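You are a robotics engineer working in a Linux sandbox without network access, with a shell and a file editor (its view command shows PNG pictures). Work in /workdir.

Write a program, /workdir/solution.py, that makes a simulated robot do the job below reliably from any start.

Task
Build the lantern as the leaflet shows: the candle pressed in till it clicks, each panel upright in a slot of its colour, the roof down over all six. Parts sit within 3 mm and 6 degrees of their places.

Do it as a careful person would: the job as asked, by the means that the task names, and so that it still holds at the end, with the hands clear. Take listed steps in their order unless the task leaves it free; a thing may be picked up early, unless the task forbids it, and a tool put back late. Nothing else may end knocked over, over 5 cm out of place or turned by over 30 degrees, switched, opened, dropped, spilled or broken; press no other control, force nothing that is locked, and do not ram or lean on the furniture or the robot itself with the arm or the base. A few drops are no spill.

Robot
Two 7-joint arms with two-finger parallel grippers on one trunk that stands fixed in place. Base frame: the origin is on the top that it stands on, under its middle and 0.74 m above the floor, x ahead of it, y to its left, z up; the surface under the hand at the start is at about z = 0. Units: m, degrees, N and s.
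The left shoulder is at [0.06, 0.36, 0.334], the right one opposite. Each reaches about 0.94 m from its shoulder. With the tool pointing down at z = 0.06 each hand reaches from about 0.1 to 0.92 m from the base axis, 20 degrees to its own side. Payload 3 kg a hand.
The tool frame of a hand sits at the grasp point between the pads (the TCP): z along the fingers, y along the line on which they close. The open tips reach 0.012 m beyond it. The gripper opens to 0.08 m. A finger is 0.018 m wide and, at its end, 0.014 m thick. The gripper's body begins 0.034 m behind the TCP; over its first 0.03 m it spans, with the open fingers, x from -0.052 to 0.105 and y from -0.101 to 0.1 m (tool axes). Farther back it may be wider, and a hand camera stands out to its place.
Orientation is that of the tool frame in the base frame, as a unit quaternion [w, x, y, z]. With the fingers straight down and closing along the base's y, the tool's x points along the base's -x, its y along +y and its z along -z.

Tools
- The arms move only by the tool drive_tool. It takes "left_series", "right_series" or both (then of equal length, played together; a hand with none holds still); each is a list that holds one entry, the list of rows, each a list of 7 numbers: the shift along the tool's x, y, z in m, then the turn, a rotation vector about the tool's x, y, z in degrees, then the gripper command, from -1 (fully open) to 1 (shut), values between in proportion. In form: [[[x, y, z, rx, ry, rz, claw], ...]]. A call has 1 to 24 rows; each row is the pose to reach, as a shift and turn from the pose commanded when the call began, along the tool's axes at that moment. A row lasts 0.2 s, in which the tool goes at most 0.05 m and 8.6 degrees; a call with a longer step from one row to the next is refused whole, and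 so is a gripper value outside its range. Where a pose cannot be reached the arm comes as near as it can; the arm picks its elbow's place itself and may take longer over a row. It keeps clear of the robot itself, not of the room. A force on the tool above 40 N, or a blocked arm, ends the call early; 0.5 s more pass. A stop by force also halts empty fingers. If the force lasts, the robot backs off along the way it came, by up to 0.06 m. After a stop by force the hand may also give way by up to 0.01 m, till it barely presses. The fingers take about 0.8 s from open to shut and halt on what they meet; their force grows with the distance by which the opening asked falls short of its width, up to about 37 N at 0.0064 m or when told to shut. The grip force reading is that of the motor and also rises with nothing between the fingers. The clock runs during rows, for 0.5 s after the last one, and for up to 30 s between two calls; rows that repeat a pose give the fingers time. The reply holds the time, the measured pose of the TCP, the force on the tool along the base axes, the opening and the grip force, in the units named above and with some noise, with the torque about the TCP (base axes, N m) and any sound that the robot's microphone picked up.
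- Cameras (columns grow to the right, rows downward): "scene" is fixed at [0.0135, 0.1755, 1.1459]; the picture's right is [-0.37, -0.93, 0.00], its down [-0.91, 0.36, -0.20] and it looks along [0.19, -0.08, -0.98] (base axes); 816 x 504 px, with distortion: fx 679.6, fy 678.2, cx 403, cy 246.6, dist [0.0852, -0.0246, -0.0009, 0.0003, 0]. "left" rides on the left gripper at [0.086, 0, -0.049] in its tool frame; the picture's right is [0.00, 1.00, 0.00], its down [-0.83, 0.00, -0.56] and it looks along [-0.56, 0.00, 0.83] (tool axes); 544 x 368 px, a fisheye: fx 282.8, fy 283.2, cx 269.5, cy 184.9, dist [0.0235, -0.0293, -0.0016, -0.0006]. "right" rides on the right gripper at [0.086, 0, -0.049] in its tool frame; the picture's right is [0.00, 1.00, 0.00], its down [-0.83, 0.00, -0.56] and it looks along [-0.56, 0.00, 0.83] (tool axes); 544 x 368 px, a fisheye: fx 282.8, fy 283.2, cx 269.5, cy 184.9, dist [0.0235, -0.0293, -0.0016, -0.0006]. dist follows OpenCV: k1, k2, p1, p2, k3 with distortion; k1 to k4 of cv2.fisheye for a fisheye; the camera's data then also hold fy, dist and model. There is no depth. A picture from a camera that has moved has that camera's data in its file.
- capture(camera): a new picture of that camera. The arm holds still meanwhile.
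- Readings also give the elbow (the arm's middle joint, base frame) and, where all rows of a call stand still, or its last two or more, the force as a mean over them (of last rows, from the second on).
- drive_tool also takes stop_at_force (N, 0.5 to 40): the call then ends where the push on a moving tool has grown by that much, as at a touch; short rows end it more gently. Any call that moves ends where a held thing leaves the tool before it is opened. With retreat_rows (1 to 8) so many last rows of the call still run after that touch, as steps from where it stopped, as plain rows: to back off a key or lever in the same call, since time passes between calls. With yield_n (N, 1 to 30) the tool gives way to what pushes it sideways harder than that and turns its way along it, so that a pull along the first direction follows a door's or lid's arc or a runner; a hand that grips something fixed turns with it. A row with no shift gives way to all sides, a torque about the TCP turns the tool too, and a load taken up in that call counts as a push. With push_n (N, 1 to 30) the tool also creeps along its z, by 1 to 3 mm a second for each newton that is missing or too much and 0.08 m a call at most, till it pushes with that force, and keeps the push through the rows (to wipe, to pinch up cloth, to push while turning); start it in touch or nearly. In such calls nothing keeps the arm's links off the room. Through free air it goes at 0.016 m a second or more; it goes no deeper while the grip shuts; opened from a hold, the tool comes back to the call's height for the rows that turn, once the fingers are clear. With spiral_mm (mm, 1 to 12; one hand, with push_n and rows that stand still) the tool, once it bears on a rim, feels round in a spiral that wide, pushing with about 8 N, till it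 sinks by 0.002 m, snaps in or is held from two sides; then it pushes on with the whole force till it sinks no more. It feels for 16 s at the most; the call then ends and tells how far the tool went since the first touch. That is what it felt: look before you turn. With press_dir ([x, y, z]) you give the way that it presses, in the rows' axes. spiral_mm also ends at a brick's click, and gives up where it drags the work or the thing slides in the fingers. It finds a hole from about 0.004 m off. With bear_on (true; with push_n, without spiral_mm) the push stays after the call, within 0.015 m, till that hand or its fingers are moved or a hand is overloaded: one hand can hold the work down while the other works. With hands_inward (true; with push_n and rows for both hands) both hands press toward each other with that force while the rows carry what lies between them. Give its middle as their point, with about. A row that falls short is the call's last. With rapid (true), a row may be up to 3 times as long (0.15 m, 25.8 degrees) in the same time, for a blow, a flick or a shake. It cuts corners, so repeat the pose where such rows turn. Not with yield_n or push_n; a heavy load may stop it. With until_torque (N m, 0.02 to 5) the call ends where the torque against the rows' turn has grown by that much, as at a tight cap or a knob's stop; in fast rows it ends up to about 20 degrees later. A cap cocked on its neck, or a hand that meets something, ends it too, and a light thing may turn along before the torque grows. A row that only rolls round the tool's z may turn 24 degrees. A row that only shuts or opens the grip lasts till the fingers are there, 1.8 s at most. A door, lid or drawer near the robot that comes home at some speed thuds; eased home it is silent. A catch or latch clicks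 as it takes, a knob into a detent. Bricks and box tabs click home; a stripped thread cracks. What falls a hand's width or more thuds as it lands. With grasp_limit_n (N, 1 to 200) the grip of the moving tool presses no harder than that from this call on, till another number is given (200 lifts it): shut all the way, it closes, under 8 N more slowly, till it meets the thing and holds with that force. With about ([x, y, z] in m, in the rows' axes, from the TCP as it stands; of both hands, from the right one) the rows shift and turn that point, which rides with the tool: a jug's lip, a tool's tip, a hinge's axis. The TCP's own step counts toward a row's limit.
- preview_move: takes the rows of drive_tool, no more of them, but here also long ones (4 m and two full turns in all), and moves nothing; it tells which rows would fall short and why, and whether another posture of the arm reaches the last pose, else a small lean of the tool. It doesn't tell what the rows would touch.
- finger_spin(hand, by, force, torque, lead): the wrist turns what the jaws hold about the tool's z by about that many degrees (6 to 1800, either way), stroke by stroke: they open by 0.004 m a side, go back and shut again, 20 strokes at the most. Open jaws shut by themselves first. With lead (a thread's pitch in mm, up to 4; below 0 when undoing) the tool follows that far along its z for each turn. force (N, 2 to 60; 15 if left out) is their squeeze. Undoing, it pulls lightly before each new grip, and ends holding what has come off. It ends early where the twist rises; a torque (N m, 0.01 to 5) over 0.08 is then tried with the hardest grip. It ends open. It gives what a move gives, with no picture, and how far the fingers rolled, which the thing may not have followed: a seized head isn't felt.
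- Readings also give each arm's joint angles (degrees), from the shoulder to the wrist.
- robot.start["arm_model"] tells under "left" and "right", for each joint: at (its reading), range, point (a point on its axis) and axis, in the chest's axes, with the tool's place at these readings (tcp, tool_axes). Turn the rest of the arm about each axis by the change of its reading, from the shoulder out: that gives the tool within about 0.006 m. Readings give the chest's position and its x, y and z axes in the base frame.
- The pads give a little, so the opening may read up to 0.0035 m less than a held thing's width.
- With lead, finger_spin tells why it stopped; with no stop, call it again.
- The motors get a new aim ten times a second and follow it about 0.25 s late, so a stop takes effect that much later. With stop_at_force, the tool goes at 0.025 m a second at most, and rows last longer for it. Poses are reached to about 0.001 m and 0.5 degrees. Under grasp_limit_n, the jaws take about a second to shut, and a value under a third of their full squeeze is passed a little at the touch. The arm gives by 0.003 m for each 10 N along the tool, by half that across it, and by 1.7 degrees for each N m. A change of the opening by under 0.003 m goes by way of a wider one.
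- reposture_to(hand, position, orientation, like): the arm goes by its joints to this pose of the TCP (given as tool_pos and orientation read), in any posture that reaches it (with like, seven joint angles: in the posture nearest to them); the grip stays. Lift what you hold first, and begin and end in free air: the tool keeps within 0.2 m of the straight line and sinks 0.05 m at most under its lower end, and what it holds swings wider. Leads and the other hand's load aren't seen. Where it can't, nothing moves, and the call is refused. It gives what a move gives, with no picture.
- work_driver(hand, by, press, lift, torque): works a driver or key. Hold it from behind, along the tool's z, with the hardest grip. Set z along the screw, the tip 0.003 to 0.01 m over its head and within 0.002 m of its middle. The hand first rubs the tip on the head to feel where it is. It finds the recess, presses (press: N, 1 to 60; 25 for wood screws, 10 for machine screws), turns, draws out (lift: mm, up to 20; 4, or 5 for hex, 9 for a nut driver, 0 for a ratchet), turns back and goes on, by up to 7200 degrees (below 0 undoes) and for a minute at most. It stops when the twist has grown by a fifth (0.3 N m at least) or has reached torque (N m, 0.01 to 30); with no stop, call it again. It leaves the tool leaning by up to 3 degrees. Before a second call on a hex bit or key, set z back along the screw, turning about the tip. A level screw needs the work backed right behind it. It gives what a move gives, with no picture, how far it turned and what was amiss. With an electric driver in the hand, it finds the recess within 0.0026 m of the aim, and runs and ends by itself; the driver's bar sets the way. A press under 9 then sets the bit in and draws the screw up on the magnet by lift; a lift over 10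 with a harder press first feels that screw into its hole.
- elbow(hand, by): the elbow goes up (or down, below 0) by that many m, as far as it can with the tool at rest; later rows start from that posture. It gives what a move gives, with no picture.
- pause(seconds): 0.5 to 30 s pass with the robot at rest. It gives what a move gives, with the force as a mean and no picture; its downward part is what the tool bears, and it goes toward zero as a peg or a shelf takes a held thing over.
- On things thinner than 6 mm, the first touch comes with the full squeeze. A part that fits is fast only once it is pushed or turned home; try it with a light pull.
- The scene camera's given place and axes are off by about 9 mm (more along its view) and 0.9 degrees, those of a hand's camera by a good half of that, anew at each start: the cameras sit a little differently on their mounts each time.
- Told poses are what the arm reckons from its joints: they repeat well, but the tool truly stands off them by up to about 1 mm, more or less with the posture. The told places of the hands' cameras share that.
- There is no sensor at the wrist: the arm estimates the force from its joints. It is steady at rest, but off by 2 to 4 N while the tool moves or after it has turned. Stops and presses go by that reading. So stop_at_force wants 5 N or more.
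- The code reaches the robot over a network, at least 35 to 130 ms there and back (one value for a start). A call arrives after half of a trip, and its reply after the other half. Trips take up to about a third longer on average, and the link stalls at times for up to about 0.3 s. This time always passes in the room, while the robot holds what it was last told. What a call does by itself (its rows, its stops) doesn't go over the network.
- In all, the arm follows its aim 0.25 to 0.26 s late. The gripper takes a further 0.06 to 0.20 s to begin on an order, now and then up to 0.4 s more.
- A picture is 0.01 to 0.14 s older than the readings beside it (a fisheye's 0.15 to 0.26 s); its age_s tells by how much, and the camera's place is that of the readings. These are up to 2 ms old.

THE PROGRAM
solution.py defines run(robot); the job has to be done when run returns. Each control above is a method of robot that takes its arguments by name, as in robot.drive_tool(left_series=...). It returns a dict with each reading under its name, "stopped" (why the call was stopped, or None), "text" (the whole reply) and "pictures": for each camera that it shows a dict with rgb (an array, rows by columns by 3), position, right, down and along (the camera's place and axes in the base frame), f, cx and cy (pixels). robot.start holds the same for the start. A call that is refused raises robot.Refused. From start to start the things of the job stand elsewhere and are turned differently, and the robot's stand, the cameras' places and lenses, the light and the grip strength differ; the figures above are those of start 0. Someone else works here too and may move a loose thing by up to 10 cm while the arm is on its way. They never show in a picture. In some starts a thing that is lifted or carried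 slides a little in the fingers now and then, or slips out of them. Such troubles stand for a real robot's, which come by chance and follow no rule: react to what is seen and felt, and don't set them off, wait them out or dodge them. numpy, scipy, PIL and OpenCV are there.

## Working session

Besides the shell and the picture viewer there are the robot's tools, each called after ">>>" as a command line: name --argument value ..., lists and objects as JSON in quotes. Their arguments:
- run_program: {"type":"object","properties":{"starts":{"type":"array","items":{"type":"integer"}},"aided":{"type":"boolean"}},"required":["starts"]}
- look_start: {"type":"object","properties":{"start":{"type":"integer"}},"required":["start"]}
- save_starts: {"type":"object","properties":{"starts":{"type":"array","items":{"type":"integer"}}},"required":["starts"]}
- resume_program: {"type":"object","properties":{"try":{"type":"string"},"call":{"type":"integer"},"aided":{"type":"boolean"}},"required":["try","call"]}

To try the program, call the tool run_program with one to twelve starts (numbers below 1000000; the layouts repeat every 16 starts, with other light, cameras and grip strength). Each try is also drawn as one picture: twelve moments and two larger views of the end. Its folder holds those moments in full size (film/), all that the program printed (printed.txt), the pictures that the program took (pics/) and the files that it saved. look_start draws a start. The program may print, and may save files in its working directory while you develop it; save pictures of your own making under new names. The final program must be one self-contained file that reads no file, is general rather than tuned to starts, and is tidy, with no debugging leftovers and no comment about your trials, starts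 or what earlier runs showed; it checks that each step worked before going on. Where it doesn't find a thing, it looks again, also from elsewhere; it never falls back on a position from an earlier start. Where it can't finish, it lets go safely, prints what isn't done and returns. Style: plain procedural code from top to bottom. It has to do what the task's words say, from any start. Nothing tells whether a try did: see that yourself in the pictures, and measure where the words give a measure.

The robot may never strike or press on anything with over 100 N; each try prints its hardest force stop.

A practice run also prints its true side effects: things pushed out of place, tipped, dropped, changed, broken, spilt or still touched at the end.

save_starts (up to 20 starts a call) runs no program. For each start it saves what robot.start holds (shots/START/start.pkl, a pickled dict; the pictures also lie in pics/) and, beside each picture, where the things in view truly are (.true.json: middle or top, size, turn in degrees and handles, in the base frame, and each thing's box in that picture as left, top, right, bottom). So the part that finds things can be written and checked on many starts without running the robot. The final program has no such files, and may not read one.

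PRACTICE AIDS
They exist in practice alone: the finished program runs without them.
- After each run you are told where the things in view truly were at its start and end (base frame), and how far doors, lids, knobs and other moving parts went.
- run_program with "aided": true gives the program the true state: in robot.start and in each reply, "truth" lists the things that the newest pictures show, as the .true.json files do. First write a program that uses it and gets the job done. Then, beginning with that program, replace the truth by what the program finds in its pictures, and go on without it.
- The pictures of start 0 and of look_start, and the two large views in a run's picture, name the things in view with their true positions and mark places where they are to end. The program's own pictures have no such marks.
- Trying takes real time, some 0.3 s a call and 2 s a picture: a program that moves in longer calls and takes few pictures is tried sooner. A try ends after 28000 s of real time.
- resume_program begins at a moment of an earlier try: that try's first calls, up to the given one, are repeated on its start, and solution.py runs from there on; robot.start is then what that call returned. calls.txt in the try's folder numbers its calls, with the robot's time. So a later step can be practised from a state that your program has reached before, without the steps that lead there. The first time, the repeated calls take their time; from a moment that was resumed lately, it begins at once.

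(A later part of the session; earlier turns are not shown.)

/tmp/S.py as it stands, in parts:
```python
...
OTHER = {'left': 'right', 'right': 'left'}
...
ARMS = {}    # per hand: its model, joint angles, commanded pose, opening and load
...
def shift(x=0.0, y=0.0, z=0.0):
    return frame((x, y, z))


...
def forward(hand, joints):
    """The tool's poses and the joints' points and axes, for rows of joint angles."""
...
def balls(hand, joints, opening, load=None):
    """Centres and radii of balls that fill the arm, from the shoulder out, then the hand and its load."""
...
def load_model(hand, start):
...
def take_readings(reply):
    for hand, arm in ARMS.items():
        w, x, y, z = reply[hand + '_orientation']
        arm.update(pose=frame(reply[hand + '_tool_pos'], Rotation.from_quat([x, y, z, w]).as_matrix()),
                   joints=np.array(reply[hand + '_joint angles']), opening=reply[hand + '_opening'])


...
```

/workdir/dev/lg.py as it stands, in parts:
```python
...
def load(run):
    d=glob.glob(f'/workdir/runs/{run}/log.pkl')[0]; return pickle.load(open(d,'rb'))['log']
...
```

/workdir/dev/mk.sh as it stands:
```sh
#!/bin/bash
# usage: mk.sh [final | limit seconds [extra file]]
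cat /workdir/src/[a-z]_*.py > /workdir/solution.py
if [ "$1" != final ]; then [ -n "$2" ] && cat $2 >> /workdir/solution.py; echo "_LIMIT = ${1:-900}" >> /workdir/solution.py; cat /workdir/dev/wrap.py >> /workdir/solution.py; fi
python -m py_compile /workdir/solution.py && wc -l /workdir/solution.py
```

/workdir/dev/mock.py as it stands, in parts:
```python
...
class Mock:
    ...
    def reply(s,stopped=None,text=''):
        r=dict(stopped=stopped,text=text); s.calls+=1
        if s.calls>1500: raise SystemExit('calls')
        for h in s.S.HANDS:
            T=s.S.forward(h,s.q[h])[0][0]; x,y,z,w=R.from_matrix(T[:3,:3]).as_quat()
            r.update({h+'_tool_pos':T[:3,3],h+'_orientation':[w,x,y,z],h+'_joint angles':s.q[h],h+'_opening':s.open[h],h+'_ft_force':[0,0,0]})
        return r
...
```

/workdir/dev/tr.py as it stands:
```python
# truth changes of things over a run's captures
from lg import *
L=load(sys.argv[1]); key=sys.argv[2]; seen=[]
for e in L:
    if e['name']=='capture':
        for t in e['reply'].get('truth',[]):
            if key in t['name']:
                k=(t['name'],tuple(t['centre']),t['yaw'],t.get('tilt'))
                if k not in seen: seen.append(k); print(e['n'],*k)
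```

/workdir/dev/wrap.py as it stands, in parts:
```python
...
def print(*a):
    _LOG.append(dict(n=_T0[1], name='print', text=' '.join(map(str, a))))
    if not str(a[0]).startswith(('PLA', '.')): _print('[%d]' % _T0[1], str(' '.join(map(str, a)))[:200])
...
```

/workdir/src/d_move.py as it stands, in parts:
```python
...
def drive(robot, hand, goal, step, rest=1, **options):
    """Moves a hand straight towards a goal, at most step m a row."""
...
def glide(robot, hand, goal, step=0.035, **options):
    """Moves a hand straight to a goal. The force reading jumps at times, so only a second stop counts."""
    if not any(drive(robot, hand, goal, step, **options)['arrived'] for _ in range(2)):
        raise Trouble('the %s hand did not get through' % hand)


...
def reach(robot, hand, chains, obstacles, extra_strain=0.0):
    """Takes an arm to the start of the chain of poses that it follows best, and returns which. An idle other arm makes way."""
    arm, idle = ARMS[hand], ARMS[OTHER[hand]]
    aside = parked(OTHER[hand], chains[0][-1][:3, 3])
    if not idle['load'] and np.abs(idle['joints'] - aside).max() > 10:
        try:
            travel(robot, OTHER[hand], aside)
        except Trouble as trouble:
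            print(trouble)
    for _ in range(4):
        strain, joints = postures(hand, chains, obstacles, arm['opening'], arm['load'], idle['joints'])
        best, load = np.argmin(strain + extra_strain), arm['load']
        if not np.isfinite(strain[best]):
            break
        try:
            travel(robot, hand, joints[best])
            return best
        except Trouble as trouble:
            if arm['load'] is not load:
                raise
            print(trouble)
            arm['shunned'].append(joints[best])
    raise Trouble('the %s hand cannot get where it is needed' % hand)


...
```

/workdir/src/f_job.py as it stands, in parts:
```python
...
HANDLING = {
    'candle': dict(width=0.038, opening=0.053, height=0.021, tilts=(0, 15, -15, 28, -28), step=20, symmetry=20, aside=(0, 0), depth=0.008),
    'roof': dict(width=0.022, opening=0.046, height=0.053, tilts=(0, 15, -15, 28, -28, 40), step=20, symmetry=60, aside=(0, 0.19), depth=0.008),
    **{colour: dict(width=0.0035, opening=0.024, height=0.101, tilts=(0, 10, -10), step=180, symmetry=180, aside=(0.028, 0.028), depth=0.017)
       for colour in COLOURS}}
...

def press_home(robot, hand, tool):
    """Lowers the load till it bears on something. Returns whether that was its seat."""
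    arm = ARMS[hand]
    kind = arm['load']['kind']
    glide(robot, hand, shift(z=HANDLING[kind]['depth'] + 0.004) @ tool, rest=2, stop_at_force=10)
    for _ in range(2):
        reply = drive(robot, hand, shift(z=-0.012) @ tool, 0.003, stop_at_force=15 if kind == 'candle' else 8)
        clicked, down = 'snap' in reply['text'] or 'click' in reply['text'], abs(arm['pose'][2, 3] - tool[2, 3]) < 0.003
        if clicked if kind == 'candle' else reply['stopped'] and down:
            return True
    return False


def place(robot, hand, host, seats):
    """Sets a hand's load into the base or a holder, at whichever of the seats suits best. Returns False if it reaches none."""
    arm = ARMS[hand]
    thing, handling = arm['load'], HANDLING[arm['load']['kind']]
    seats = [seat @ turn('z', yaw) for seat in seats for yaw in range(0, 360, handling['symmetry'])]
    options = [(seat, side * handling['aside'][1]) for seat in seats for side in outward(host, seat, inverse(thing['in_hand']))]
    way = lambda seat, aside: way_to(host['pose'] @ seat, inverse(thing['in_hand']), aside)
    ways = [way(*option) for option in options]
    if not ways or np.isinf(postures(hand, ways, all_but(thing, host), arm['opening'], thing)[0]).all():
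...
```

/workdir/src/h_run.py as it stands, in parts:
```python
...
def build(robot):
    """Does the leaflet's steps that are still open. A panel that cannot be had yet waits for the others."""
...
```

```bash
cd /workdir/dev; cat > c5.py <<'E'
from lg import *
S=build('abcd')
def gaps(h,way):
    c,r=S.balls(h,way,S.ARMS[h]['opening'])
    o=S.ARMS[S.OTHER[h]]; t,tr=S.balls(S.OTHER[h],o['joints'],o['opening'])
    out={}
    def part(parts):
        g=np.min([ (c[:,5:]@p['planes'][:,:3].T+p['planes'][:,3]).max(2)-r[5:] for p in parts],0); return g.min(), 5+int(g.min(0).argmin())
    out['mast']=part(S.MAST); out['trunk']=part(S.TRUNK)
    g=np.linalg.norm(c[:,:,None]-t[0][None,None],axis=3)-r[:,None]-tr; out['other']=(g.min(),0)
    g=np.linalg.norm(c[:,12:,None]-c[:,None,:8],axis=3)-r[12:,None]-r[:8]; i=np.unravel_index(g.argmin(),g.shape); out['self']=(g.min(),(12+int(i[1]),int(i[2])))
    return out
acc=[]
for d in sorted(glob.glob('/workdir/runs/0[12]*/log.pkl')):
    r=d.split('/')[-2]
    if not '018'<r<'021': continue
    D=pickle.load(open(d,'rb')); L=D['log']
    for h in S.HANDS: S.ARMS[h]=dict(model=S.load_model(h,D['start']),claw=-1,load=None,shunned=[])
    S.take_readings(D['start'])
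    for e in L:
        if e['name']=='reposture_to':
            h=e['args']['hand']; way=np.linspace(S.ARMS[h]['joints'],e['args']['like'],20); g=gaps(h,way)
            if 'refused' in e: print(r,e['n'],{k:(round(float(v[0]),3),v[1]) for k,v in g.items()}, S.forward(h,way[0])[1][0,3].round(3))
            else: acc.append([v[0] for v in g.values()]+[np.abs(way[:,0]).max(),np.abs(way[:,2]).max(),way[:,3].max()])
        if 'reply' in e and e['name']!='capture': S.take_readings(e['reply'])
acc=np.array(acc); print(len(acc)); print(np.sort(acc,0)[:8]); print(np.sort(acc,0)[-8:])
E
python c5.py
```

```text
018_start15 92 {'mast': (0.103, 16), 'trunk': (0.082, 17), 'other': (0.089, 0), 'self': (0.153, (12, 6))} [ 0.184 -0.295  0.629]
018_start15 93 {'mast': (0.103, 16), 'trunk': (0.087, 17), 'other': (0.089, 0), 'self': (0.161, (12, 6))} [ 0.184 -0.295  0.629]
018_start15 94 {'mast': (0.103, 16), 'trunk': (0.078, 26), 'other': (0.089, 0), 'self': (0.146, (12, 6))} [ 0.184 -0.295  0.629]
018_start15 95 {'mast': (0.103, 16), 'trunk': (0.087, 17), 'other': (0.089, 0), 'self': (0.162, (12, 6))} [ 0.184 -0.295  0.629]
018_start15 98 {'mast': (0.103, 16), 'trunk': (0.104, 5), 'other': (0.084, 0), 'self': (0.162, (12, 6))} [ 0.184 -0.296  0.629]
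018_start15 102 {'mast': (0.103, 16), 'trunk': (0.104, 5), 'other': (0.041, 0), 'self': (0.162, (12, 6))} [ 0.184 -0.295  0.629]
018_start15 108 {'mast': (0.12, 11), 'trunk': (0.086, 5), 'other': (0.096, 0), 'self': (0.154, (12, 6))} [-0.015 -0.289  0.644]
018_start15 111 {'mast': (0.284, 5), 'trunk': (0.094, 5), 'other': (0.003, 0), 'self': (0.21, (12, 7))} [0.123 0.453 0.641]
020_start14 229 {'mast': (0.14, 9), 'trunk': (0.107, 5), 'other': (0.447, 0), 'self': (0.162, (15, 2))} [ 0.103 -0.246  0.637]
020_start14 230 {'mast': (0.14, 9), 'trunk': (0.107, 5), 'other': (0.447, 0), 'self': (0.162, (15, 2))} [ 0.103 -0.246  0.637]
020_start14 231 {'mast': (0.14, 9), 'trunk': (0.107, 5), 'other': (0.447, 0), 'self': (0.162, (15, 2))} [ 0.103 -0.246  0.637]
020_start14 232 {'mast': (0.14, 9), 'trunk': (0.107, 5), 'other': (0.412, 0), 'self': (0.162, (15, 2))} [ 0.103 -0.246  0.637]
1669
[[-0.022  0.006  0.011  0.03   0.1    0.007 61.6  ]
 [ 0.008  0.006  0.011  0.03   0.2    0.044 63.618]
 [ 0.014  0.006  0.023  0.032  0.2    0.048 69.3  ]
 [ 0.015  0.008  0.03   0.033  0.5    0.1   69.4  ]
 [ 0.016  0.011  0.03   0.033  0.6    0.1   75.351]
 [ 0.016  0.011  0.03   0.034  0.6    0.1   79.1  ]
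 [ 0.016  0.013  0.035  0.034  0.9    0.1   80.7  ]
 [ 0.017  0.013  0.037  0.036  1.2    0.1   88.701]]
[[  0.274   0.114   0.511   0.234 113.315 113.    169.703]
 [  0.274   0.114   0.511   0.235 119.5   113.    169.8  ]
 [  0.275   0.114   0.513   0.235 120.6   113.    171.122]
 [  0.276   0.114   0.513   0.239 120.724 113.    171.172]
 [  0.277   0.114   0.513   0.239 122.269 113.    171.178]
 [  0.277   0.114   0.514   0.24  126.996 114.344 171.2  ]
 [  0.283   0.114   0.515   0.24  141.4   129.5   171.2  ]
 [  0.284   0.114   0.515   0.24  142.77  130.635 171.3  ]]
```

```bash
cd /workdir/dev; python lg.py 020_start6 190 320 | grep -E ">>" | cut -c1-200; python tr.py 020_start6 "green"; python lg.py 020_start6 190 245 | grep capture | tr '\n' ' '
```

```text
194    >> forced drop green 0.74 [0.375 0.028 0.262]
196    >> the green panel slipped out of the fingers
233    >> PLAN fallen green [0.465 0.007 0.016] 0.37
243    >> PLAN examine green [0.464 0.006 0.019] [ 0.04  0.95 -0.3 ] 0.71 [0.59 0.95 0.96]
243    >> PLAN green [0.257 0.117] left 2.3
256    >> .held green [0.0012 0.0001 0.0005] 0.7225785458785311 0.9952736601233481
266    >> PLAN orange [0.38  0.024] left 0.5
279    >> .held orange [0.0021 0.0009 0.0014] 1.2265197823797032 0.9985877583424247
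286    >> .held orange [0.0029 0.0005 0.0002] 1.6744857787851668 0.9978117068608601
295    >> PLAN pink [0.38  0.111] left 0.5
307    >> .held pink [0.0009 0.0008 0.0012] 0.5551347656632912 0.9999999999999998
316    >> neither hand can get the green panel
4 green panel (0.384, 0.197, 0.064) -90.0 0
4 green panel (0.257, 0.117, 0.064) -65.0 0
175 green panel (0.256, 0.117, 0.064) -65.0 0
199 green panel (0.464, 0.007, 0.019) -92.0 108
256 green panel (0.325, -0.228, 0.109) 171.0 0
261 green panel (0.329, -0.201, 0.064) 172.0 1
265 green panel (0.329, -0.2, 0.064) 172.0 0
279 green panel (0.464, 0.007, 0.019) -92.0 107
311 green panel (0.329, -0.199, 0.064) 172.0 0
199 capture left 202 capture left 204 capture left 210 capture right 213 capture right 215 capture right 220 capture left 222 capture left 224 capture left 229 capture right 231 capture right 233 capture right 238 capture left 240 capture left 243 capture left 
```

View /workdir/runs/020_start6/film.png

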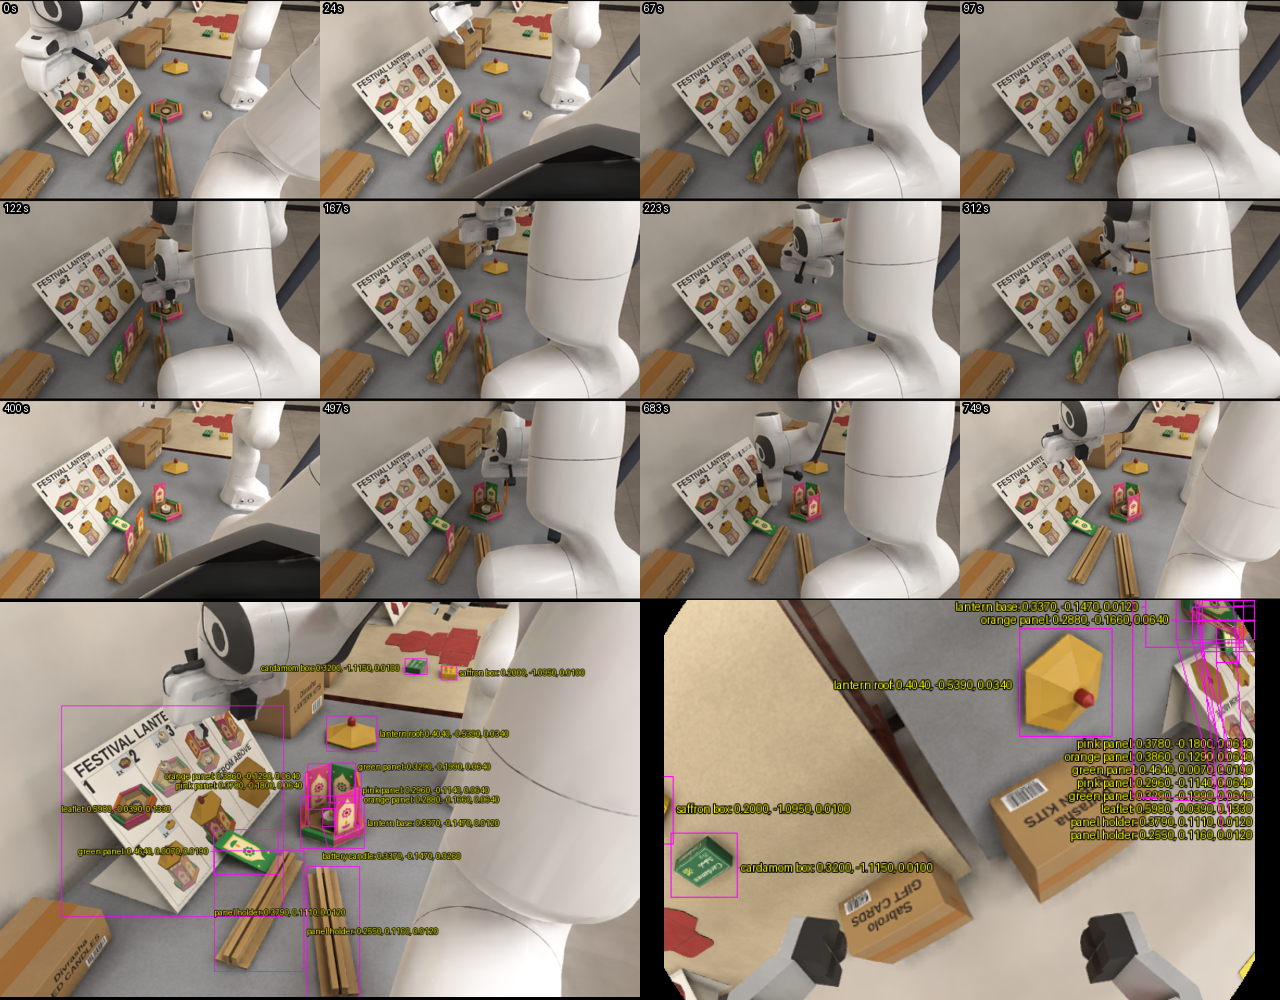

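```bash
cd /workdir; python - <<'E'
p='src/f_job.py'; s=open(p).read()
a=s.index("def press_home"); b=s.index("def place(")
s=s[:a]+'''def clicked(reply):
    return 'snap' in reply['text'] or 'click' in reply['text']


def press_home(robot, hand, tool):
    """Lowers the load till it bears on something. Returns whether that was its seat. The candle feels its way in if need be, and must click."""
    arm = ARMS[hand]
    kind = arm['load']['kind']
    press = lambda force: drive(robot, hand, shift(z=-0.012) @ tool, 0.003, stop_at_force=force)
    glide(robot, hand, shift(z=HANDLING[kind]['depth'] + 0.004) @ tool, rest=2, stop_at_force=10)
    if kind == 'candle':
        return clicked(press(15)) or clicked(drive(robot, hand, arm['pose'], 1, push_n=20, spiral_mm=5, press_dir=(-tool[2, :3]).tolist()))
    return any(press(8)['stopped'] and abs(arm['pose'][2, 3] - tool[2, 3]) < 0.003 for _ in range(2))


'''+s[b:]
open(p,'w').write(s)
p='src/d_move.py'; s=open(p).read()
s=s.replace("""            arm['shunned'].append(joints[best])
""","""            arm['shunned'].append(joints[best])
            drive(robot, hand, shift(z=0.05 * (arm['pose'][2, 3] < 0.35)) @ arm['pose'], 0.03)
""")
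open(p,'w').write(s)
E
cd dev; ./mk.sh 3000
```

```text
1512 /workdir/solution.py
```

>>> run_program --starts '[100,101,102,103,104,105]'

```text
start 100: the program ran to its end; ended at 471 s after 246 calls; force stops 0; side effects: none; picture: runs/022_start100/film.png
truly, at the start (base frame, m): lantern base middle [0.186, 0.055, 0.012], turned -81.0 degrees; pink panel middle [0.232, 0.22, 0.064], turned -114.0 degrees; orange panel middle [0.303, 0.377, 0.064], turned -114.0 degrees; green panel middle [0.399, 0.311, 0.064], turned -79.0 degrees; pink panel middle [0.416, 0.227, 0.064], turned -79.0 degrees; orange panel middle [0.432, 0.143, 0.064], turned -79.0 degrees; green panel middle [0.267, 0.298, 0.064], turned -114.0 degrees; lantern roof middle [0.312, -0.322, 0.034], turned -147.0 degrees; battery candle middle [0.417, -0.058, 0.02], turned -47.0 degrees; leaflet middle [0.59, -0.001, 0.133], turned -89.0 degrees; candle carton middle [0.64, 0.485, 0.035], turned -84.0 degrees; panel holder middle [0.416, 0.227, 0.012], turned -79.0 degrees; panel holder middle [0.267, 0.298, 0.012], turned -114.0 degrees
truly, at the end (base frame, m): lantern base middle [0.216, 0.054, 0.012], turned -81.0 degrees; pink panel middle [0.268, 0.062, 0.064], turned 99.0 degrees; orange panel middle [0.196, 0.005, 0.064], turned 159.0 degrees; green panel middle [0.248, 0.013, 0.064], turned -141.0 degrees; pink panel middle [0.164, 0.047, 0.064], turned -81.0 degrees; green panel middle [0.183, 0.095, 0.064], turned -142.0 degrees; lantern roof middle [0.216, 0.053, 0.147], turned 158.0 degrees; saffron box middle [0.2, -0.945, 0.01], turned -82.0 degrees; cardamom box middle [0.32, -0.965, 0.01], turned -96.0 degrees; panel holder middle [0.266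, 0.298, 0.012], turned -114.0 degrees; panel holder middle [0.416, 0.227, 0.012], turned -79.0 degrees
calls 246 wall 463 began 12:29:29 built 8

start 101: the program ran to its end; ended at 701 s after 378 calls; force stops 0; side effects: none; picture: runs/022_start101/film.png
truly, at the start (base frame, m): lantern base middle [0.295, -0.192, 0.012], turned -87.0 degrees; pink panel middle [0.109, 0.056, 0.064], turned -111.0 degrees; green panel middle [0.39, 0.179, 0.064], turned -105.0 degrees; pink panel middle [0.368, 0.095, 0.064], turned -105.0 degrees; orange panel middle [0.347, 0.012, 0.064], turned -105.0 degrees; green panel middle [0.14, 0.137, 0.064], turned -111.0 degrees; lantern roof middle [0.29, -0.431, 0.034], turned -180.0 degrees; battery candle middle [0.083, -0.162, 0.02], turned 39.0 degrees; candle carton middle [0.59, 0.335, 0.035], turned -84.0 degrees; leaflet middle [0.556, -0.207, 0.133], turned -87.0 degrees; panel holder middle [0.368, 0.095, 0.012], turned -105.0 degrees; lantern kit carton middle [0.58, -0.595, 0.075], turned -94.0 degrees
truly, at the end (base frame, m): lantern base middle [0.294, -0.193, 0.012], turned -87.0 degrees; pink panel middle [0.241, -0.188, 0.069], turned -87.0 degrees; orange panel middle [0.317, -0.146, 0.064], turned -27.0 degrees; green panel middle [0.322, -0.237, 0.064], turned -147.0 degrees; pink panel middle [0.346, -0.19, 0.064], turned -87.0 degrees; orange panel middle [0.27, -0.239, 0.064], turned 153.0 degrees; green panel middle [0.17, 0.126, 0.064], turned -111.0 degrees; lantern roof middle [0.29, -0.431, 0.034], turned -180.0 degrees; battery candle middle [0.294, -0.193, 0.026], turned 12.0 degrees; leaflet middle [0.556, -0.207, 0.133], turned -87.0 degrees; lantern kit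 carton middle [0.58, -0.595, 0.075], turned -94.0 degrees; gift card carton middle [0.59, -0.945, 0.055], turned -86.0 degrees; panel holder middle [0.367, 0.096, 0.012], turned -104.0 degrees; cardamom box middle [0.27, -1.115, 0.01], turned -96.0 degrees; saffron box middle [0.15, -1.095, 0.01], turned -82.0 degrees; panel holder middle [0.169, 0.126, 0.012], turned -110.0 degrees
[244] the pink panel did not stay in its place
[271] the pink panel is not where it was
[298] the pink panel is not where it was
[324] the pink panel is not where it was
[351] the pink panel is not where it was
[377] the pink panel is not where it was
[378] Not done: the pink panel, the green panel, the roof.
calls 378 wall 606 began 12:29:57 built 5

start 102: the program ran to its end; ended at 421 s after 234 calls; force stops 0; side effects: none; picture: runs/022_start102/film.png
truly, at the start (base frame, m): lantern base middle [0.335, -0.149, 0.012], turned -130.0 degrees; pink panel middle [0.294, 0.039, 0.064], turned -65.0 degrees; orange panel middle [0.22, 0.195, 0.064], turned -65.0 degrees; green panel middle [0.384, 0.197, 0.064], turned -91.0 degrees; pink panel middle [0.383, 0.111, 0.064], turned -91.0 degrees; orange panel middle [0.383, 0.025, 0.064], turned -91.0 degrees; green panel middle [0.257, 0.117, 0.064], turned -65.0 degrees; lantern roof middle [0.404, -0.539, 0.034], turned 47.0 degrees; battery candle middle [0.163, -0.175, 0.02], turned -88.0 degrees; leaflet middle [0.598, -0.039, 0.133], turned -93.0 degrees; candle carton middle [0.64, 0.335, 0.035], turned -84.0 degrees; panel holder middle [0.383, 0.111, 0.012], turned -91.0 degrees; lantern kit carton middle [0.63, -0.595, 0.075], turned -94.0 degrees; panel holder middle [0.257, 0.117, 0.012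], turned -65.0 degrees
truly, at the end (base frame, m): lantern base middle [0.336, -0.15, 0.012], turned -130.0 degrees; pink panel middle [0.295, -0.117, 0.064], turned -129.0 degrees; orange panel middle [0.384, -0.132, 0.064], turned -70.0 degrees; green panel middle [0.327, -0.202, 0.064], turned 170.0 degrees; pink panel middle [0.376, -0.183, 0.064], turned -130.0 degrees; orange panel middle [0.286, -0.169, 0.064], turned -70.0 degrees; green panel middle [0.345, -0.099, 0.064], turned -10.0 degrees; lantern roof middle [0.334, -0.151, 0.147], turned 110.0 degrees; battery candle middle [0.336, -0.15, 0.026], turned -58.0 degrees; salt cup middle [0.28, 0.8, 0.018], turned -90.0 degrees; chili cup middle [0.37, 0.785, 0.018], turned -90.0 degrees; panel holder middle [0.255, 0.116, 0.012], turned -65.0 degrees; panel holder middle [0.382, 0.111, 0.012], turned -87.0 degrees; leaflet middle [0.598, -0.039, 0.133], turned -93.0 degrees
calls 234 wall 393 began 12:29:29 built 8

start 103: the program ran to its end; ended at 443 s after 240 calls; force stops 0; side effects: none; picture: runs/022_start103/film.png
truly, at the start (base frame, m): lantern base middle [0.267, -0.176, 0.012], turned 46.0 degrees; pink panel middle [0.171, 0.023, 0.064], turned -104.0 degrees; orange panel middle [0.213, 0.19, 0.064], turned -104.0 degrees; green panel middle [0.368, 0.214, 0.064], turned -89.0 degrees; pink panel middle [0.369, 0.128, 0.064], turned -89.0 degrees; orange panel middle [0.37, 0.042, 0.064], turned -89.0 degrees; green panel middle [0.192, 0.107, 0.064], turned -104.0 degrees; lantern roof middle [0.416, -0.585, 0.034], turned 84.0 degrees; battery candle middle [0.244, -0.388, 0.02], turned -137.0 degrees; leaflet middle [0.594, -0.156, 0.133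], turned -91.0 degrees; panel holder middle [0.369, 0.128, 0.012], turned -89.0 degrees; candle carton middle [0.64, 0.285, 0.035], turned -84.0 degrees; lantern kit carton middle [0.63, -0.645, 0.075], turned -94.0 degrees
truly, at the end (base frame, m): lantern base middle [0.268, -0.176, 0.012], turned 47.0 degrees; pink panel middle [0.306, -0.212, 0.064], turned -133.0 degrees; orange panel middle [0.319, -0.161, 0.064], turned -73.0 degrees; green panel middle [0.256, -0.227, 0.064], turned 167.0 degrees; pink panel middle [0.23, -0.141, 0.064], turned -133.0 degrees; orange panel middle [0.218, -0.192, 0.064], turned 107.0 degrees; green panel middle [0.28, -0.125, 0.064], turned 167.0 degrees; lantern roof middle [0.269, -0.176, 0.147], turned -133.0 degrees; battery candle middle [0.268, -0.176, 0.026], turned 149.0 degrees; salt cup middle [0.28, 0.75, 0.018], turned -90.0 degrees; cardamom cup middle [0.26, 0.845, 0.018], turned -90.0 degrees; turmeric cup middle [0.35, 0.825, 0.018], turned -90.0 degrees; chili cup middle [0.37, 0.735, 0.018], turned -90.0 degrees; mustard seed cup middle [0.35, 0.915, 0.018], turned -90.0 degrees; cumin cup middle [0.435, 0.865, 0.018], turned -90.0 degrees; leaflet middle [0.594, -0.156, 0.133], turned -91.0 degrees
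calls 240 wall 409 began 12:29:29 built 8

start 104: the program ran to its end; ended at 460 s after 244 calls; force stops 0; side effects: none; picture: runs/022_start104/film.png
truly, at the start (base frame, m): lantern base middle [0.181, -0.156, 0.012], turned -98.0 degrees; pink panel middle [0.25, 0.039, 0.064], turned -80.0 degrees; orange panel middle [0.221, 0.209, 0.064], turned -80.0 degrees; green panel middle [0.348, 0.255, 0.064], turned -83.0 degrees; pink panel middle [0.358, 0.17, 0.064], turned -83.0 degrees; orange panel middle [0.368, 0.084, 0.064], turned -83.0 degrees; green panel middle [0.235, 0.124, 0.064], turned -80.0 degrees; lantern roof middle [0.242, -0.463, 0.034], turned 56.0 degrees; battery candle middle [0.355, -0.167, 0.02], turned -122.0 degrees; candle carton middle [0.59, 0.335, 0.035], turned -84.0 degrees; leaflet middle [0.537, -0.054, 0.133], turned -97.0 degrees; panel holder middle [0.358, 0.17, 0.012], turned -83.0 degrees; panel holder middle [0.235, 0.124, 0.012], turned -80.0 degrees
truly, at the end (base frame, m): lantern base middle [0.216, -0.095, 0.012], turned -97.0 degrees; pink panel middle [0.164, -0.089, 0.064], turned -97.0 degrees; orange panel middle [0.247, -0.053, 0.064], turned -37.0 degrees; green panel middle [0.196, -0.047, 0.064], turned -157.0 degrees; pink panel middle [0.268, -0.102, 0.064], turned -97.0 degrees; orange panel middle [0.184, -0.137, 0.064], turned -37.0 degrees; green panel middle [0.237, -0.143, 0.064], turned -157.0 degrees; lantern roof middle [0.216, -0.095, 0.147], turned 144.0 degrees; battery candle middle [0.216, -0.095, 0.026], turned -138.0 degrees; panel holder middle [0.236, 0.124, 0.012], turned -81.0 degrees; panel holder middle [0.352, 0.169, 0.012], turned -83.0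 degrees; leaflet middle [0.537, -0.054, 0.133], turned -97.0 degrees
calls 244 wall 433 began 12:29:58 built 8

start 105: the program ran to its end; ended at 487 s after 248 calls; force stops 0; side effects: none; picture: runs/022_start105/film.png
truly, at the start (base frame, m): lantern base middle [0.175, -0.173, 0.012], turned 157.0 degrees; pink panel middle [0.177, 0.026, 0.064], turned -88.0 degrees; orange panel middle [0.171, 0.198, 0.064], turned -88.0 degrees; green panel middle [0.352, 0.261, 0.064], turned -72.0 degrees; pink panel middle [0.378, 0.179, 0.064], turned -72.0 degrees; orange panel middle [0.404, 0.097, 0.064], turned -72.0 degrees; green panel middle [0.174, 0.112, 0.064], turned -88.0 degrees; lantern roof middle [0.351, -0.458, 0.034], turned -77.0 degrees; battery candle middle [0.329, -0.05, 0.02], turned 10.0 degrees; leaflet middle [0.571, -0.136, 0.133], turned -87.0 degrees; candle carton middle [0.64, 0.435, 0.035], turned -84.0 degrees; panel holder middle [0.378, 0.179, 0.012], turned -72.0 degrees; lantern kit carton middle [0.63, -0.495, 0.075], turned -94.0 degrees
truly, at the end (base frame, m): lantern base middle [0.235, -0.136, 0.012], turned 157.0 degrees; pink panel middle [0.215, -0.185, 0.064], turned -23.0 degrees; orange panel middle [0.204, -0.094, 0.064], turned -143.0 degrees; green panel middle [0.183, -0.142, 0.064], turned -83.0 degrees; pink panel middle [0.256, -0.088, 0.064], turned -23.0 degrees; orange panel middle [0.267, -0.178, 0.064], turned -143.0 degrees; green panel middle [0.288, -0.13, 0.064], turned -83.0 degrees; lantern roof middle [0.235, -0.135, 0.147], turned -23.0 degrees; battery candle middle [0.235, -0.136, 0.026], turned 27.0 degrees; panel holder middle [0.176, 0.111, 0.012],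 turned -89.0 degrees; panel holder middle [0.379, 0.179, 0.012], turned -72.0 degrees; leaflet middle [0.571, -0.136, 0.133], turned -87.0 degrees
calls 248 wall 457 began 12:29:29 built 8
```

```bash
cd /workdir/dev; python lg.py 022_start101 205 272 | cut -c1-170 | grep -v repos
```

```text
205 drive l [0.2394, -0.195, 0.1294] F [-1.0, 0.2, -0.8] op 0.0036 t 369.0 stopped in row 3 (left hand): the force on the tool changed by as much as was asked; the comman
206 drive l [0.2396, -0.1945, 0.1416] F [-2.0, -0.7, -2.2] op 0.0036 t 369.8  
207 drive l [0.2113, -0.1964, 0.1557] F [0.1, 0.4, 0.5] op 0.0036 t 372.0  
208 capture left
208    fit ['pink'] [ 212.7 -197.2   50.1] 93.1 d [ 0.  -0.2  0. ] [-0. -0. -0.] [0.46]
208    >> .held pink [-0.0088 -0.0002  0.0036] 4.764947812236131 0.7958047692974406
208    fit ['base'] [ 292.9 -192.2    0. ] 93.3 d [ 0.1 -0.1  0. ] [-0.  -0.   0.1] [0.87]
209 drive l [0.2396, -0.1954, 0.1392] F [0.1, -0.6, -0.5] op 0.0036 t 374.0  
210 drive l [0.2386, -0.1947, 0.1293] F [0.9, 0.4, 2.8] op 0.0036 t 375.3  
211 drive l [0.2389, -0.1955, 0.1261] F [0.3, -1.5, -1.2] op 0.0036 t 376.7 stopped in row 4 (left hand): the force on the tool changed by as much as was asked; the comma
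212 drive l [0.238, -0.1944, 0.1256] F [-0.8, -0.1, 0.1] op 0.0036 t 377.9 stopped in row 3 (left hand): the force on the tool changed by as much as was asked; the comman
213 drive l [0.2381, -0.1945, 0.1386] F [-0.6, 0.7, -1.2] op 0.0036 t 378.7  
214 drive l [0.2119, -0.1961, 0.1537] F [1.1, 2.8, 0.3] op 0.0036 t 380.9  
215 capture left
215    fit ['pink'] [ 213.5 -196.8   51.2] 93.6 d [ 0.   0.2 -0. ] [0.1 0.  0. ] [0.57]
215    >> .held pink [ 0.0118  0.0003 -0.0029] 6.4126411502141805 0.9999999999999998
215    fit ['base'] [ 292.8 -192.4    0. ] 93.2 d [-0.2  0.1  0. ] [-0.  -0.  -0.1] [0.84]
216 drive l [0.2392, -0.1936, 0.1423] F [-0.1, -2.6, 0.4] op 0.0036 t 382.9  
217 drive l [0.239, -0.194, 0.1322] F [0.0, 1.7, -0.1] op 0.0036 t 384.2  
218 drive l [0.2392, -0.1946, 0.1292] F [-0.7, 0.0, -0.1] op 0.0036 t 385.6 stopped in row 4 (left hand): the force on the tool changed by as much as was asked; the comma
219 drive l [0.2386, -0.1939, 0.1288] F [-0.3, -0.8, 0.2] op 0.0036 t 386.8 stopped in row 3 (left hand): the force on the tool changed by as much as was asked; the comma
220 drive l [0.2386, -0.1932, 0.142] F [0.5, -1.6, -0.9] op 0.0036 t 387.6  
221 drive l [0.2115, -0.1965, 0.1566] F [0.4, 1.6, 0.3] op 0.0036 t 389.8  
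222 capture left
222    fit ['pink'] [ 212.7 -196.8   50.7] 93.3 d [0. 0. 0.] [-0. -0.  0.] [0.44]
222    >> .held pink [-0.0058 -0.      0.0041] 3.2071751629555436 0.8972243164976436
222    fit ['base'] [ 292.9 -192.6    0. ] 93.2 d [-0.2 -0.   0. ] [-0. -0.  0.] [0.88]
223 drive l [0.2392, -0.1956, 0.1383] F [-2.4, -1.2, 0.9] op 0.0036 t 391.8  
224 drive l [0.2391, -0.1958, 0.129] F [1.1, -0.8, 0.2] op 0.0036 t 393.1  
225 drive l [0.2395, -0.1958, 0.1267] F [0.3, -1.5, -0.7] op 0.0036 t 394.4 stopped in row 4 (left hand): the force on the tool changed by as much as was asked; the comma
226 drive l [0.2397, -0.1966, 0.1261] F [1.1, 2.1, 0.0] op 0.0036 t 395.7 stopped in row 4 (left hand): the force on the tool changed by as much as was asked; the command
227 drive l [0.2386, -0.1956, 0.1376] F [1.1, 3.5, 0.4] op 0.0036 t 396.4  
228 drive l [0.2116, -0.1964, 0.1535] F [0.0, 0.6, 0.0] op 0.0036 t 398.6  
229 capture left
229    fit ['pink'] [ 213.3 -196.9   51.5] 93.1 d [ 0.   0.1 -0. ] [0.2 0.  0. ] [0.54]
229    >> .held pink [ 0.01    0.0001 -0.003 ] 5.58279532533123 0.9980647409955659
229    fit ['base'] [ 292.9 -192.4    0. ] 93.3 d [ 0.3 -0.1  0. ] [-0.  -0.   0.1] [0.86]
230 drive l [0.2385, -0.1938, 0.1414] F [-1.9, -0.8, 0.5] op 0.0036 t 400.5  
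231 drive l [0.2376, -0.1953, 0.1327] F [1.0, 0.1, -0.8] op 0.0036 t 401.8  
232 drive l [0.2378, -0.1955, 0.1293] F [1.5, -0.6, 1.5] op 0.0036 t 403.2 stopped in row 4 (left hand): the force on the tool changed by as much as was asked; the comman
233 drive l [0.2377, -0.1955, 0.1289] F [-0.9, -1.5, 1.6] op 0.0036 t 404.4 stopped in row 3 (left hand): the force on the tool changed by as much as was asked; the comma
234 drive l [0.2376, -0.1951, 0.1414] F [-1.7, -0.1, 0.4] op 0.0036 t 405.2  
235 drive l [0.2105, -0.196, 0.1564] F [0.3, -0.2, 0.0] op 0.0036 t 407.4  
236 capture left
236    fit ['pink'] [ 212.5 -197.8   51. ] 93.5 d [0.  0.1 0. ] [-0. -0.  0.] [0.43]
236    >> .held pink [0.0022 0.0001 0.0006] 1.1754493710618052 0.5826517770687736
236    fit ['base'] [ 292.9 -192.6    0. ] 93.2 d [-0.3  0.   0. ] [ 0.  -0.  -0.1] [0.88]
237 drive l [0.2401, -0.1941, 0.141] F [-0.2, 0.4, 2.0] op 0.0036 t 409.4  
238 drive l [0.2401, -0.1946, 0.1313] F [-0.2, -0.3, -1.8] op 0.0036 t 410.7  
239 drive l [0.2408, -0.1959, 0.1138] F [1.8, 0.3, 0.3] op 0.0036 t 413.0 stopped in row 9 (left hand): the force on the tool changed by as much as was asked; the command
240 capture left
240    fit ['base'] [ 292.6 -192.8    0. ] 93.3 d [-0.1  0.3  0. ] [ 0. -0.  0.] [0.8]
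241 drive l [0.2397, -0.195, 0.1138] F [2.3, 0.0, -0.2] op 0.0164 t 414.6  
242 drive l [0.2406, -0.1943, 0.1413] F [1.6, 0.7, -2.1] op 0.0164 t 415.6  
243 drive l [0.2128, -0.1963, 0.1556] F [2.2, 1.5, -0.2] op 0.0164 t 416.7  
244 capture left
244    fit ['pink'] [ 242.8 -194.6    6. ] 93.8 d [ 1.  -2.3 -0. ] [0.1 0.  0.5] [0.18]
244    >> the pink panel did not stay in its place
245 drive l [0.2121, -0.1958, 0.3002] F [0.6, -1.9, -2.0] op 0.0164 t 418.4  
246 drive l [0.2121, -0.1958, 0.3003] F [0.8, -1.4, -2.0] op 0.08 t 419.7  
249 capture left
251 capture left
253 capture left
254 drive r [0.2913, -0.7816, 0.2577] F [-0.4, 1.4, -1.0] op 0.08 t 429.7  
259 capture right
261 capture right
263 capture right
263    fit ['base'] [ 293.4 -193.5    0. ] 93.2 d [-1.5  0.8  0. ] [-0.  -0.  -2.8] [0.   0.63 0.58 0.79 0.56 0.71]
263    fit ['roof'] [ 290.  -431.3    0. ] 0.3 d [-2.  -3.3  0. ] [-0.   0.   0.3] [0.   0.79 0.97 1.   1.   0.95]
263    fit ['holder'] [366.5  94.8  -0. ] 76.4 d [-2.9 -1.3 -0. ] [-0.   0.   1.4] [0.45 0.56 0.26 0.51 0.59 0.53]
263    fit ['holder'] [168.8 123.7  -0. ] 69.9 d [-0.7  1.  -0. ] [-0.  -0.   0.9] [0.55 0.5  0.2  0.73 0.63 0.49]
263    fit ['green'] [170.4 124.4   6. ] 69.4 d [-0.8 -2.8  0. ] [-0.5 -0.1 -2.6] [0.24 0.66 0.13 0.   0.66 0.79]
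263    fit ['pink'] [ 229.8 -181.8    6. ] 88.2 d [2.2 6.2 0. ] [ 4.2  0.  -1.8] [0.   0.56 0.17 0.62 0.53 0.4 ]
263    >> PLAN pink [ 0.23  -0.182] left 0.9
264 drive l [0.2292, 0.7776, 0.2916] F [2.8, -1.1, 0.9] op 0.0238 t 458.1  
270 drive l [0.2649, -0.1834, 0.1521] F [0.9, -1.4, 0.3] op 0.0238 t 475.2  
271 capture left
271    fit ['pink'] [ 227.6 -183.5    6.2] 88.2 d [-1.8  2.1  0. ] [ 0.4 -0.   0. ] [0.23]
271    >> the pink panel is not where it was
272 drive l [0.2648, -0.1821, 0.3002] F [0.5, -0.8, -1.9] op 0.0238 t 476.8  
```

```bash
cd /workdir/dev; python lg.py 022_start101 175 205 | cut -c1-170 | grep -v repos; python lg.py 022_start101 175 245 | grep capture | tr '\n' ' '; python lg.py 022_start101 pics 3 194 201 208 215 222 236 240 244 271
```

```text
176 drive l [0.163, 0.0338, 0.153] F [-0.8, 0.0, -0.3] op 0.0236 t 326.1  
177 capture left
177    fit ['pink'] [133.2  31.2   6. ] 69.3 d [-13.7   0.6   0. ] [ 0.9 -0.  -0. ] [0.52]
178 drive l [0.1334, 0.0313, 0.1376] F [2.7, 0.3, 0.1] op 0.0236 t 328.3  
179 drive l [0.1334, 0.0313, 0.1074] F [-1.1, -0.2, 1.2] op 0.0236 t 330.5  
180 drive l [0.1334, 0.0313, 0.1075] F [-1.4, -0.7, 1.1] op 0.0036 t 331.6  
181 drive l [0.1332, 0.0312, 0.1383] F [0.6, -1.1, -2.9] op 0.0036 t 332.8  
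182 drive l [0.1595, 0.0213, 0.2457] F [-1.2, 0.3, -1.7] op 0.0036 t 334.5  
186 drive l [0.213, -0.1975, 0.1526] F [1.1, 1.6, 2.0] op 0.0036 t 345.9  
187 capture left
187    fit ['pink'] [ 215.1 -197.7   51.1] 93.2 d [-0.  -2.3  0. ] [-0.2 -0.  -0. ] [0.48]
187    >> .held pink [ 0.0152 -0.0023 -0.0037] 8.13520002387545 0.9999999999999998
187    fit ['base'] [ 292.8 -192.1    0. ] 93.2 d [0.7 0.2 0. ] [-0.  -0.   0.1] [0.85]
188 drive l [0.239, -0.1951, 0.1419] F [-0.9, -3.4, -0.8] op 0.0036 t 347.7  
189 drive l [0.2379, -0.1962, 0.1334] F [-0.7, 2.0, -0.7] op 0.0036 t 349.0  
190 drive l [0.2385, -0.1963, 0.1292] F [1.1, -0.9, -0.1] op 0.0036 t 350.5 stopped in row 5 (left hand): the force on the tool changed by as much as was asked; the comma
191 drive l [0.2389, -0.196, 0.1291] F [-0.6, 1.8, 1.5] op 0.0036 t 351.7 stopped in row 3 (left hand): the force on the tool changed by as much as was asked; the command
192 drive l [0.2379, -0.1955, 0.1419] F [-0.2, 0.6, 0.0] op 0.0036 t 352.4  
193 drive l [0.2113, -0.1962, 0.1572] F [-0.9, 0.2, -0.9] op 0.0036 t 354.6  
194 capture left
194    fit ['pink'] [ 213.1 -196.7   51. ] 93.1 d [-0.   0.3  0. ] [-0.1 -0.  -0. ] [0.44]
194    >> .held pink [-0.0072  0.0003  0.0061] 3.759258875197826 0.9852382093667982
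194    fit ['base'] [ 293.  -192.3    0. ] 93.3 d [-0.3 -0.3  0. ] [ 0.  -0.   0.1] [0.84]
195 drive l [0.2393, -0.1944, 0.1364] F [-0.9, 0.0, -0.2] op 0.0036 t 356.7  
196 drive l [0.239, -0.1958, 0.1277] F [0.6, 0.3, 0.2] op 0.0036 t 358.0  
197 drive l [0.2391, -0.1963, 0.1267] F [1.5, 1.0, 1.4] op 0.0036 t 359.2 stopped in row 3 (left hand): the force on the tool changed by as much as was asked; the command
198 drive l [0.239, -0.1964, 0.1264] F [-0.3, -1.8, 0.1] op 0.0036 t 360.4 stopped in row 3 (left hand): the force on the tool changed by as much as was asked; the comman
199 drive l [0.2392, -0.1959, 0.1367] F [0.8, -1.4, -1.5] op 0.0036 t 361.1  
200 drive l [0.2118, -0.1962, 0.1513] F [1.9, -0.6, 0.4] op 0.0036 t 363.3  
201 capture left
201    fit ['pink'] [ 213.  -196.7   50.9] 93.6 d [ 0.   0.2 -0. ] [0.1 0.  0. ] [0.62]
201    >> .held pink [ 0.0096  0.0003 -0.0048] 5.216179628014766 0.9947433799505232
201    fit ['base'] [ 292.8 -192.3    0. ] 93.2 d [-0.   0.2  0. ] [-0.  -0.  -0.1] [0.83]
202 drive l [0.2389, -0.1953, 0.1419] F [-1.1, -1.5, 0.9] op 0.0036 t 365.2  
203 drive l [0.2395, -0.1951, 0.1328] F [-1.2, 2.5, -0.4] op 0.0036 t 366.5  
204 drive l [0.2399, -0.1958, 0.1295] F [0.9, -0.8, 1.4] op 0.0036 t 367.9 stopped in row 4 (left hand): the force on the tool changed by as much as was asked; the comman
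205 drive l [0.2394, -0.195, 0.1294] F [-1.0, 0.2, -0.8] op 0.0036 t 369.0 stopped in row 3 (left hand): the force on the tool changed by as much as was asked; the comman
177 capture left 187 capture left 194 capture left 201 capture left 208 capture left 215 capture left 222 capture left 229 capture left 236 capture left 240 capture left 244 capture left 
```

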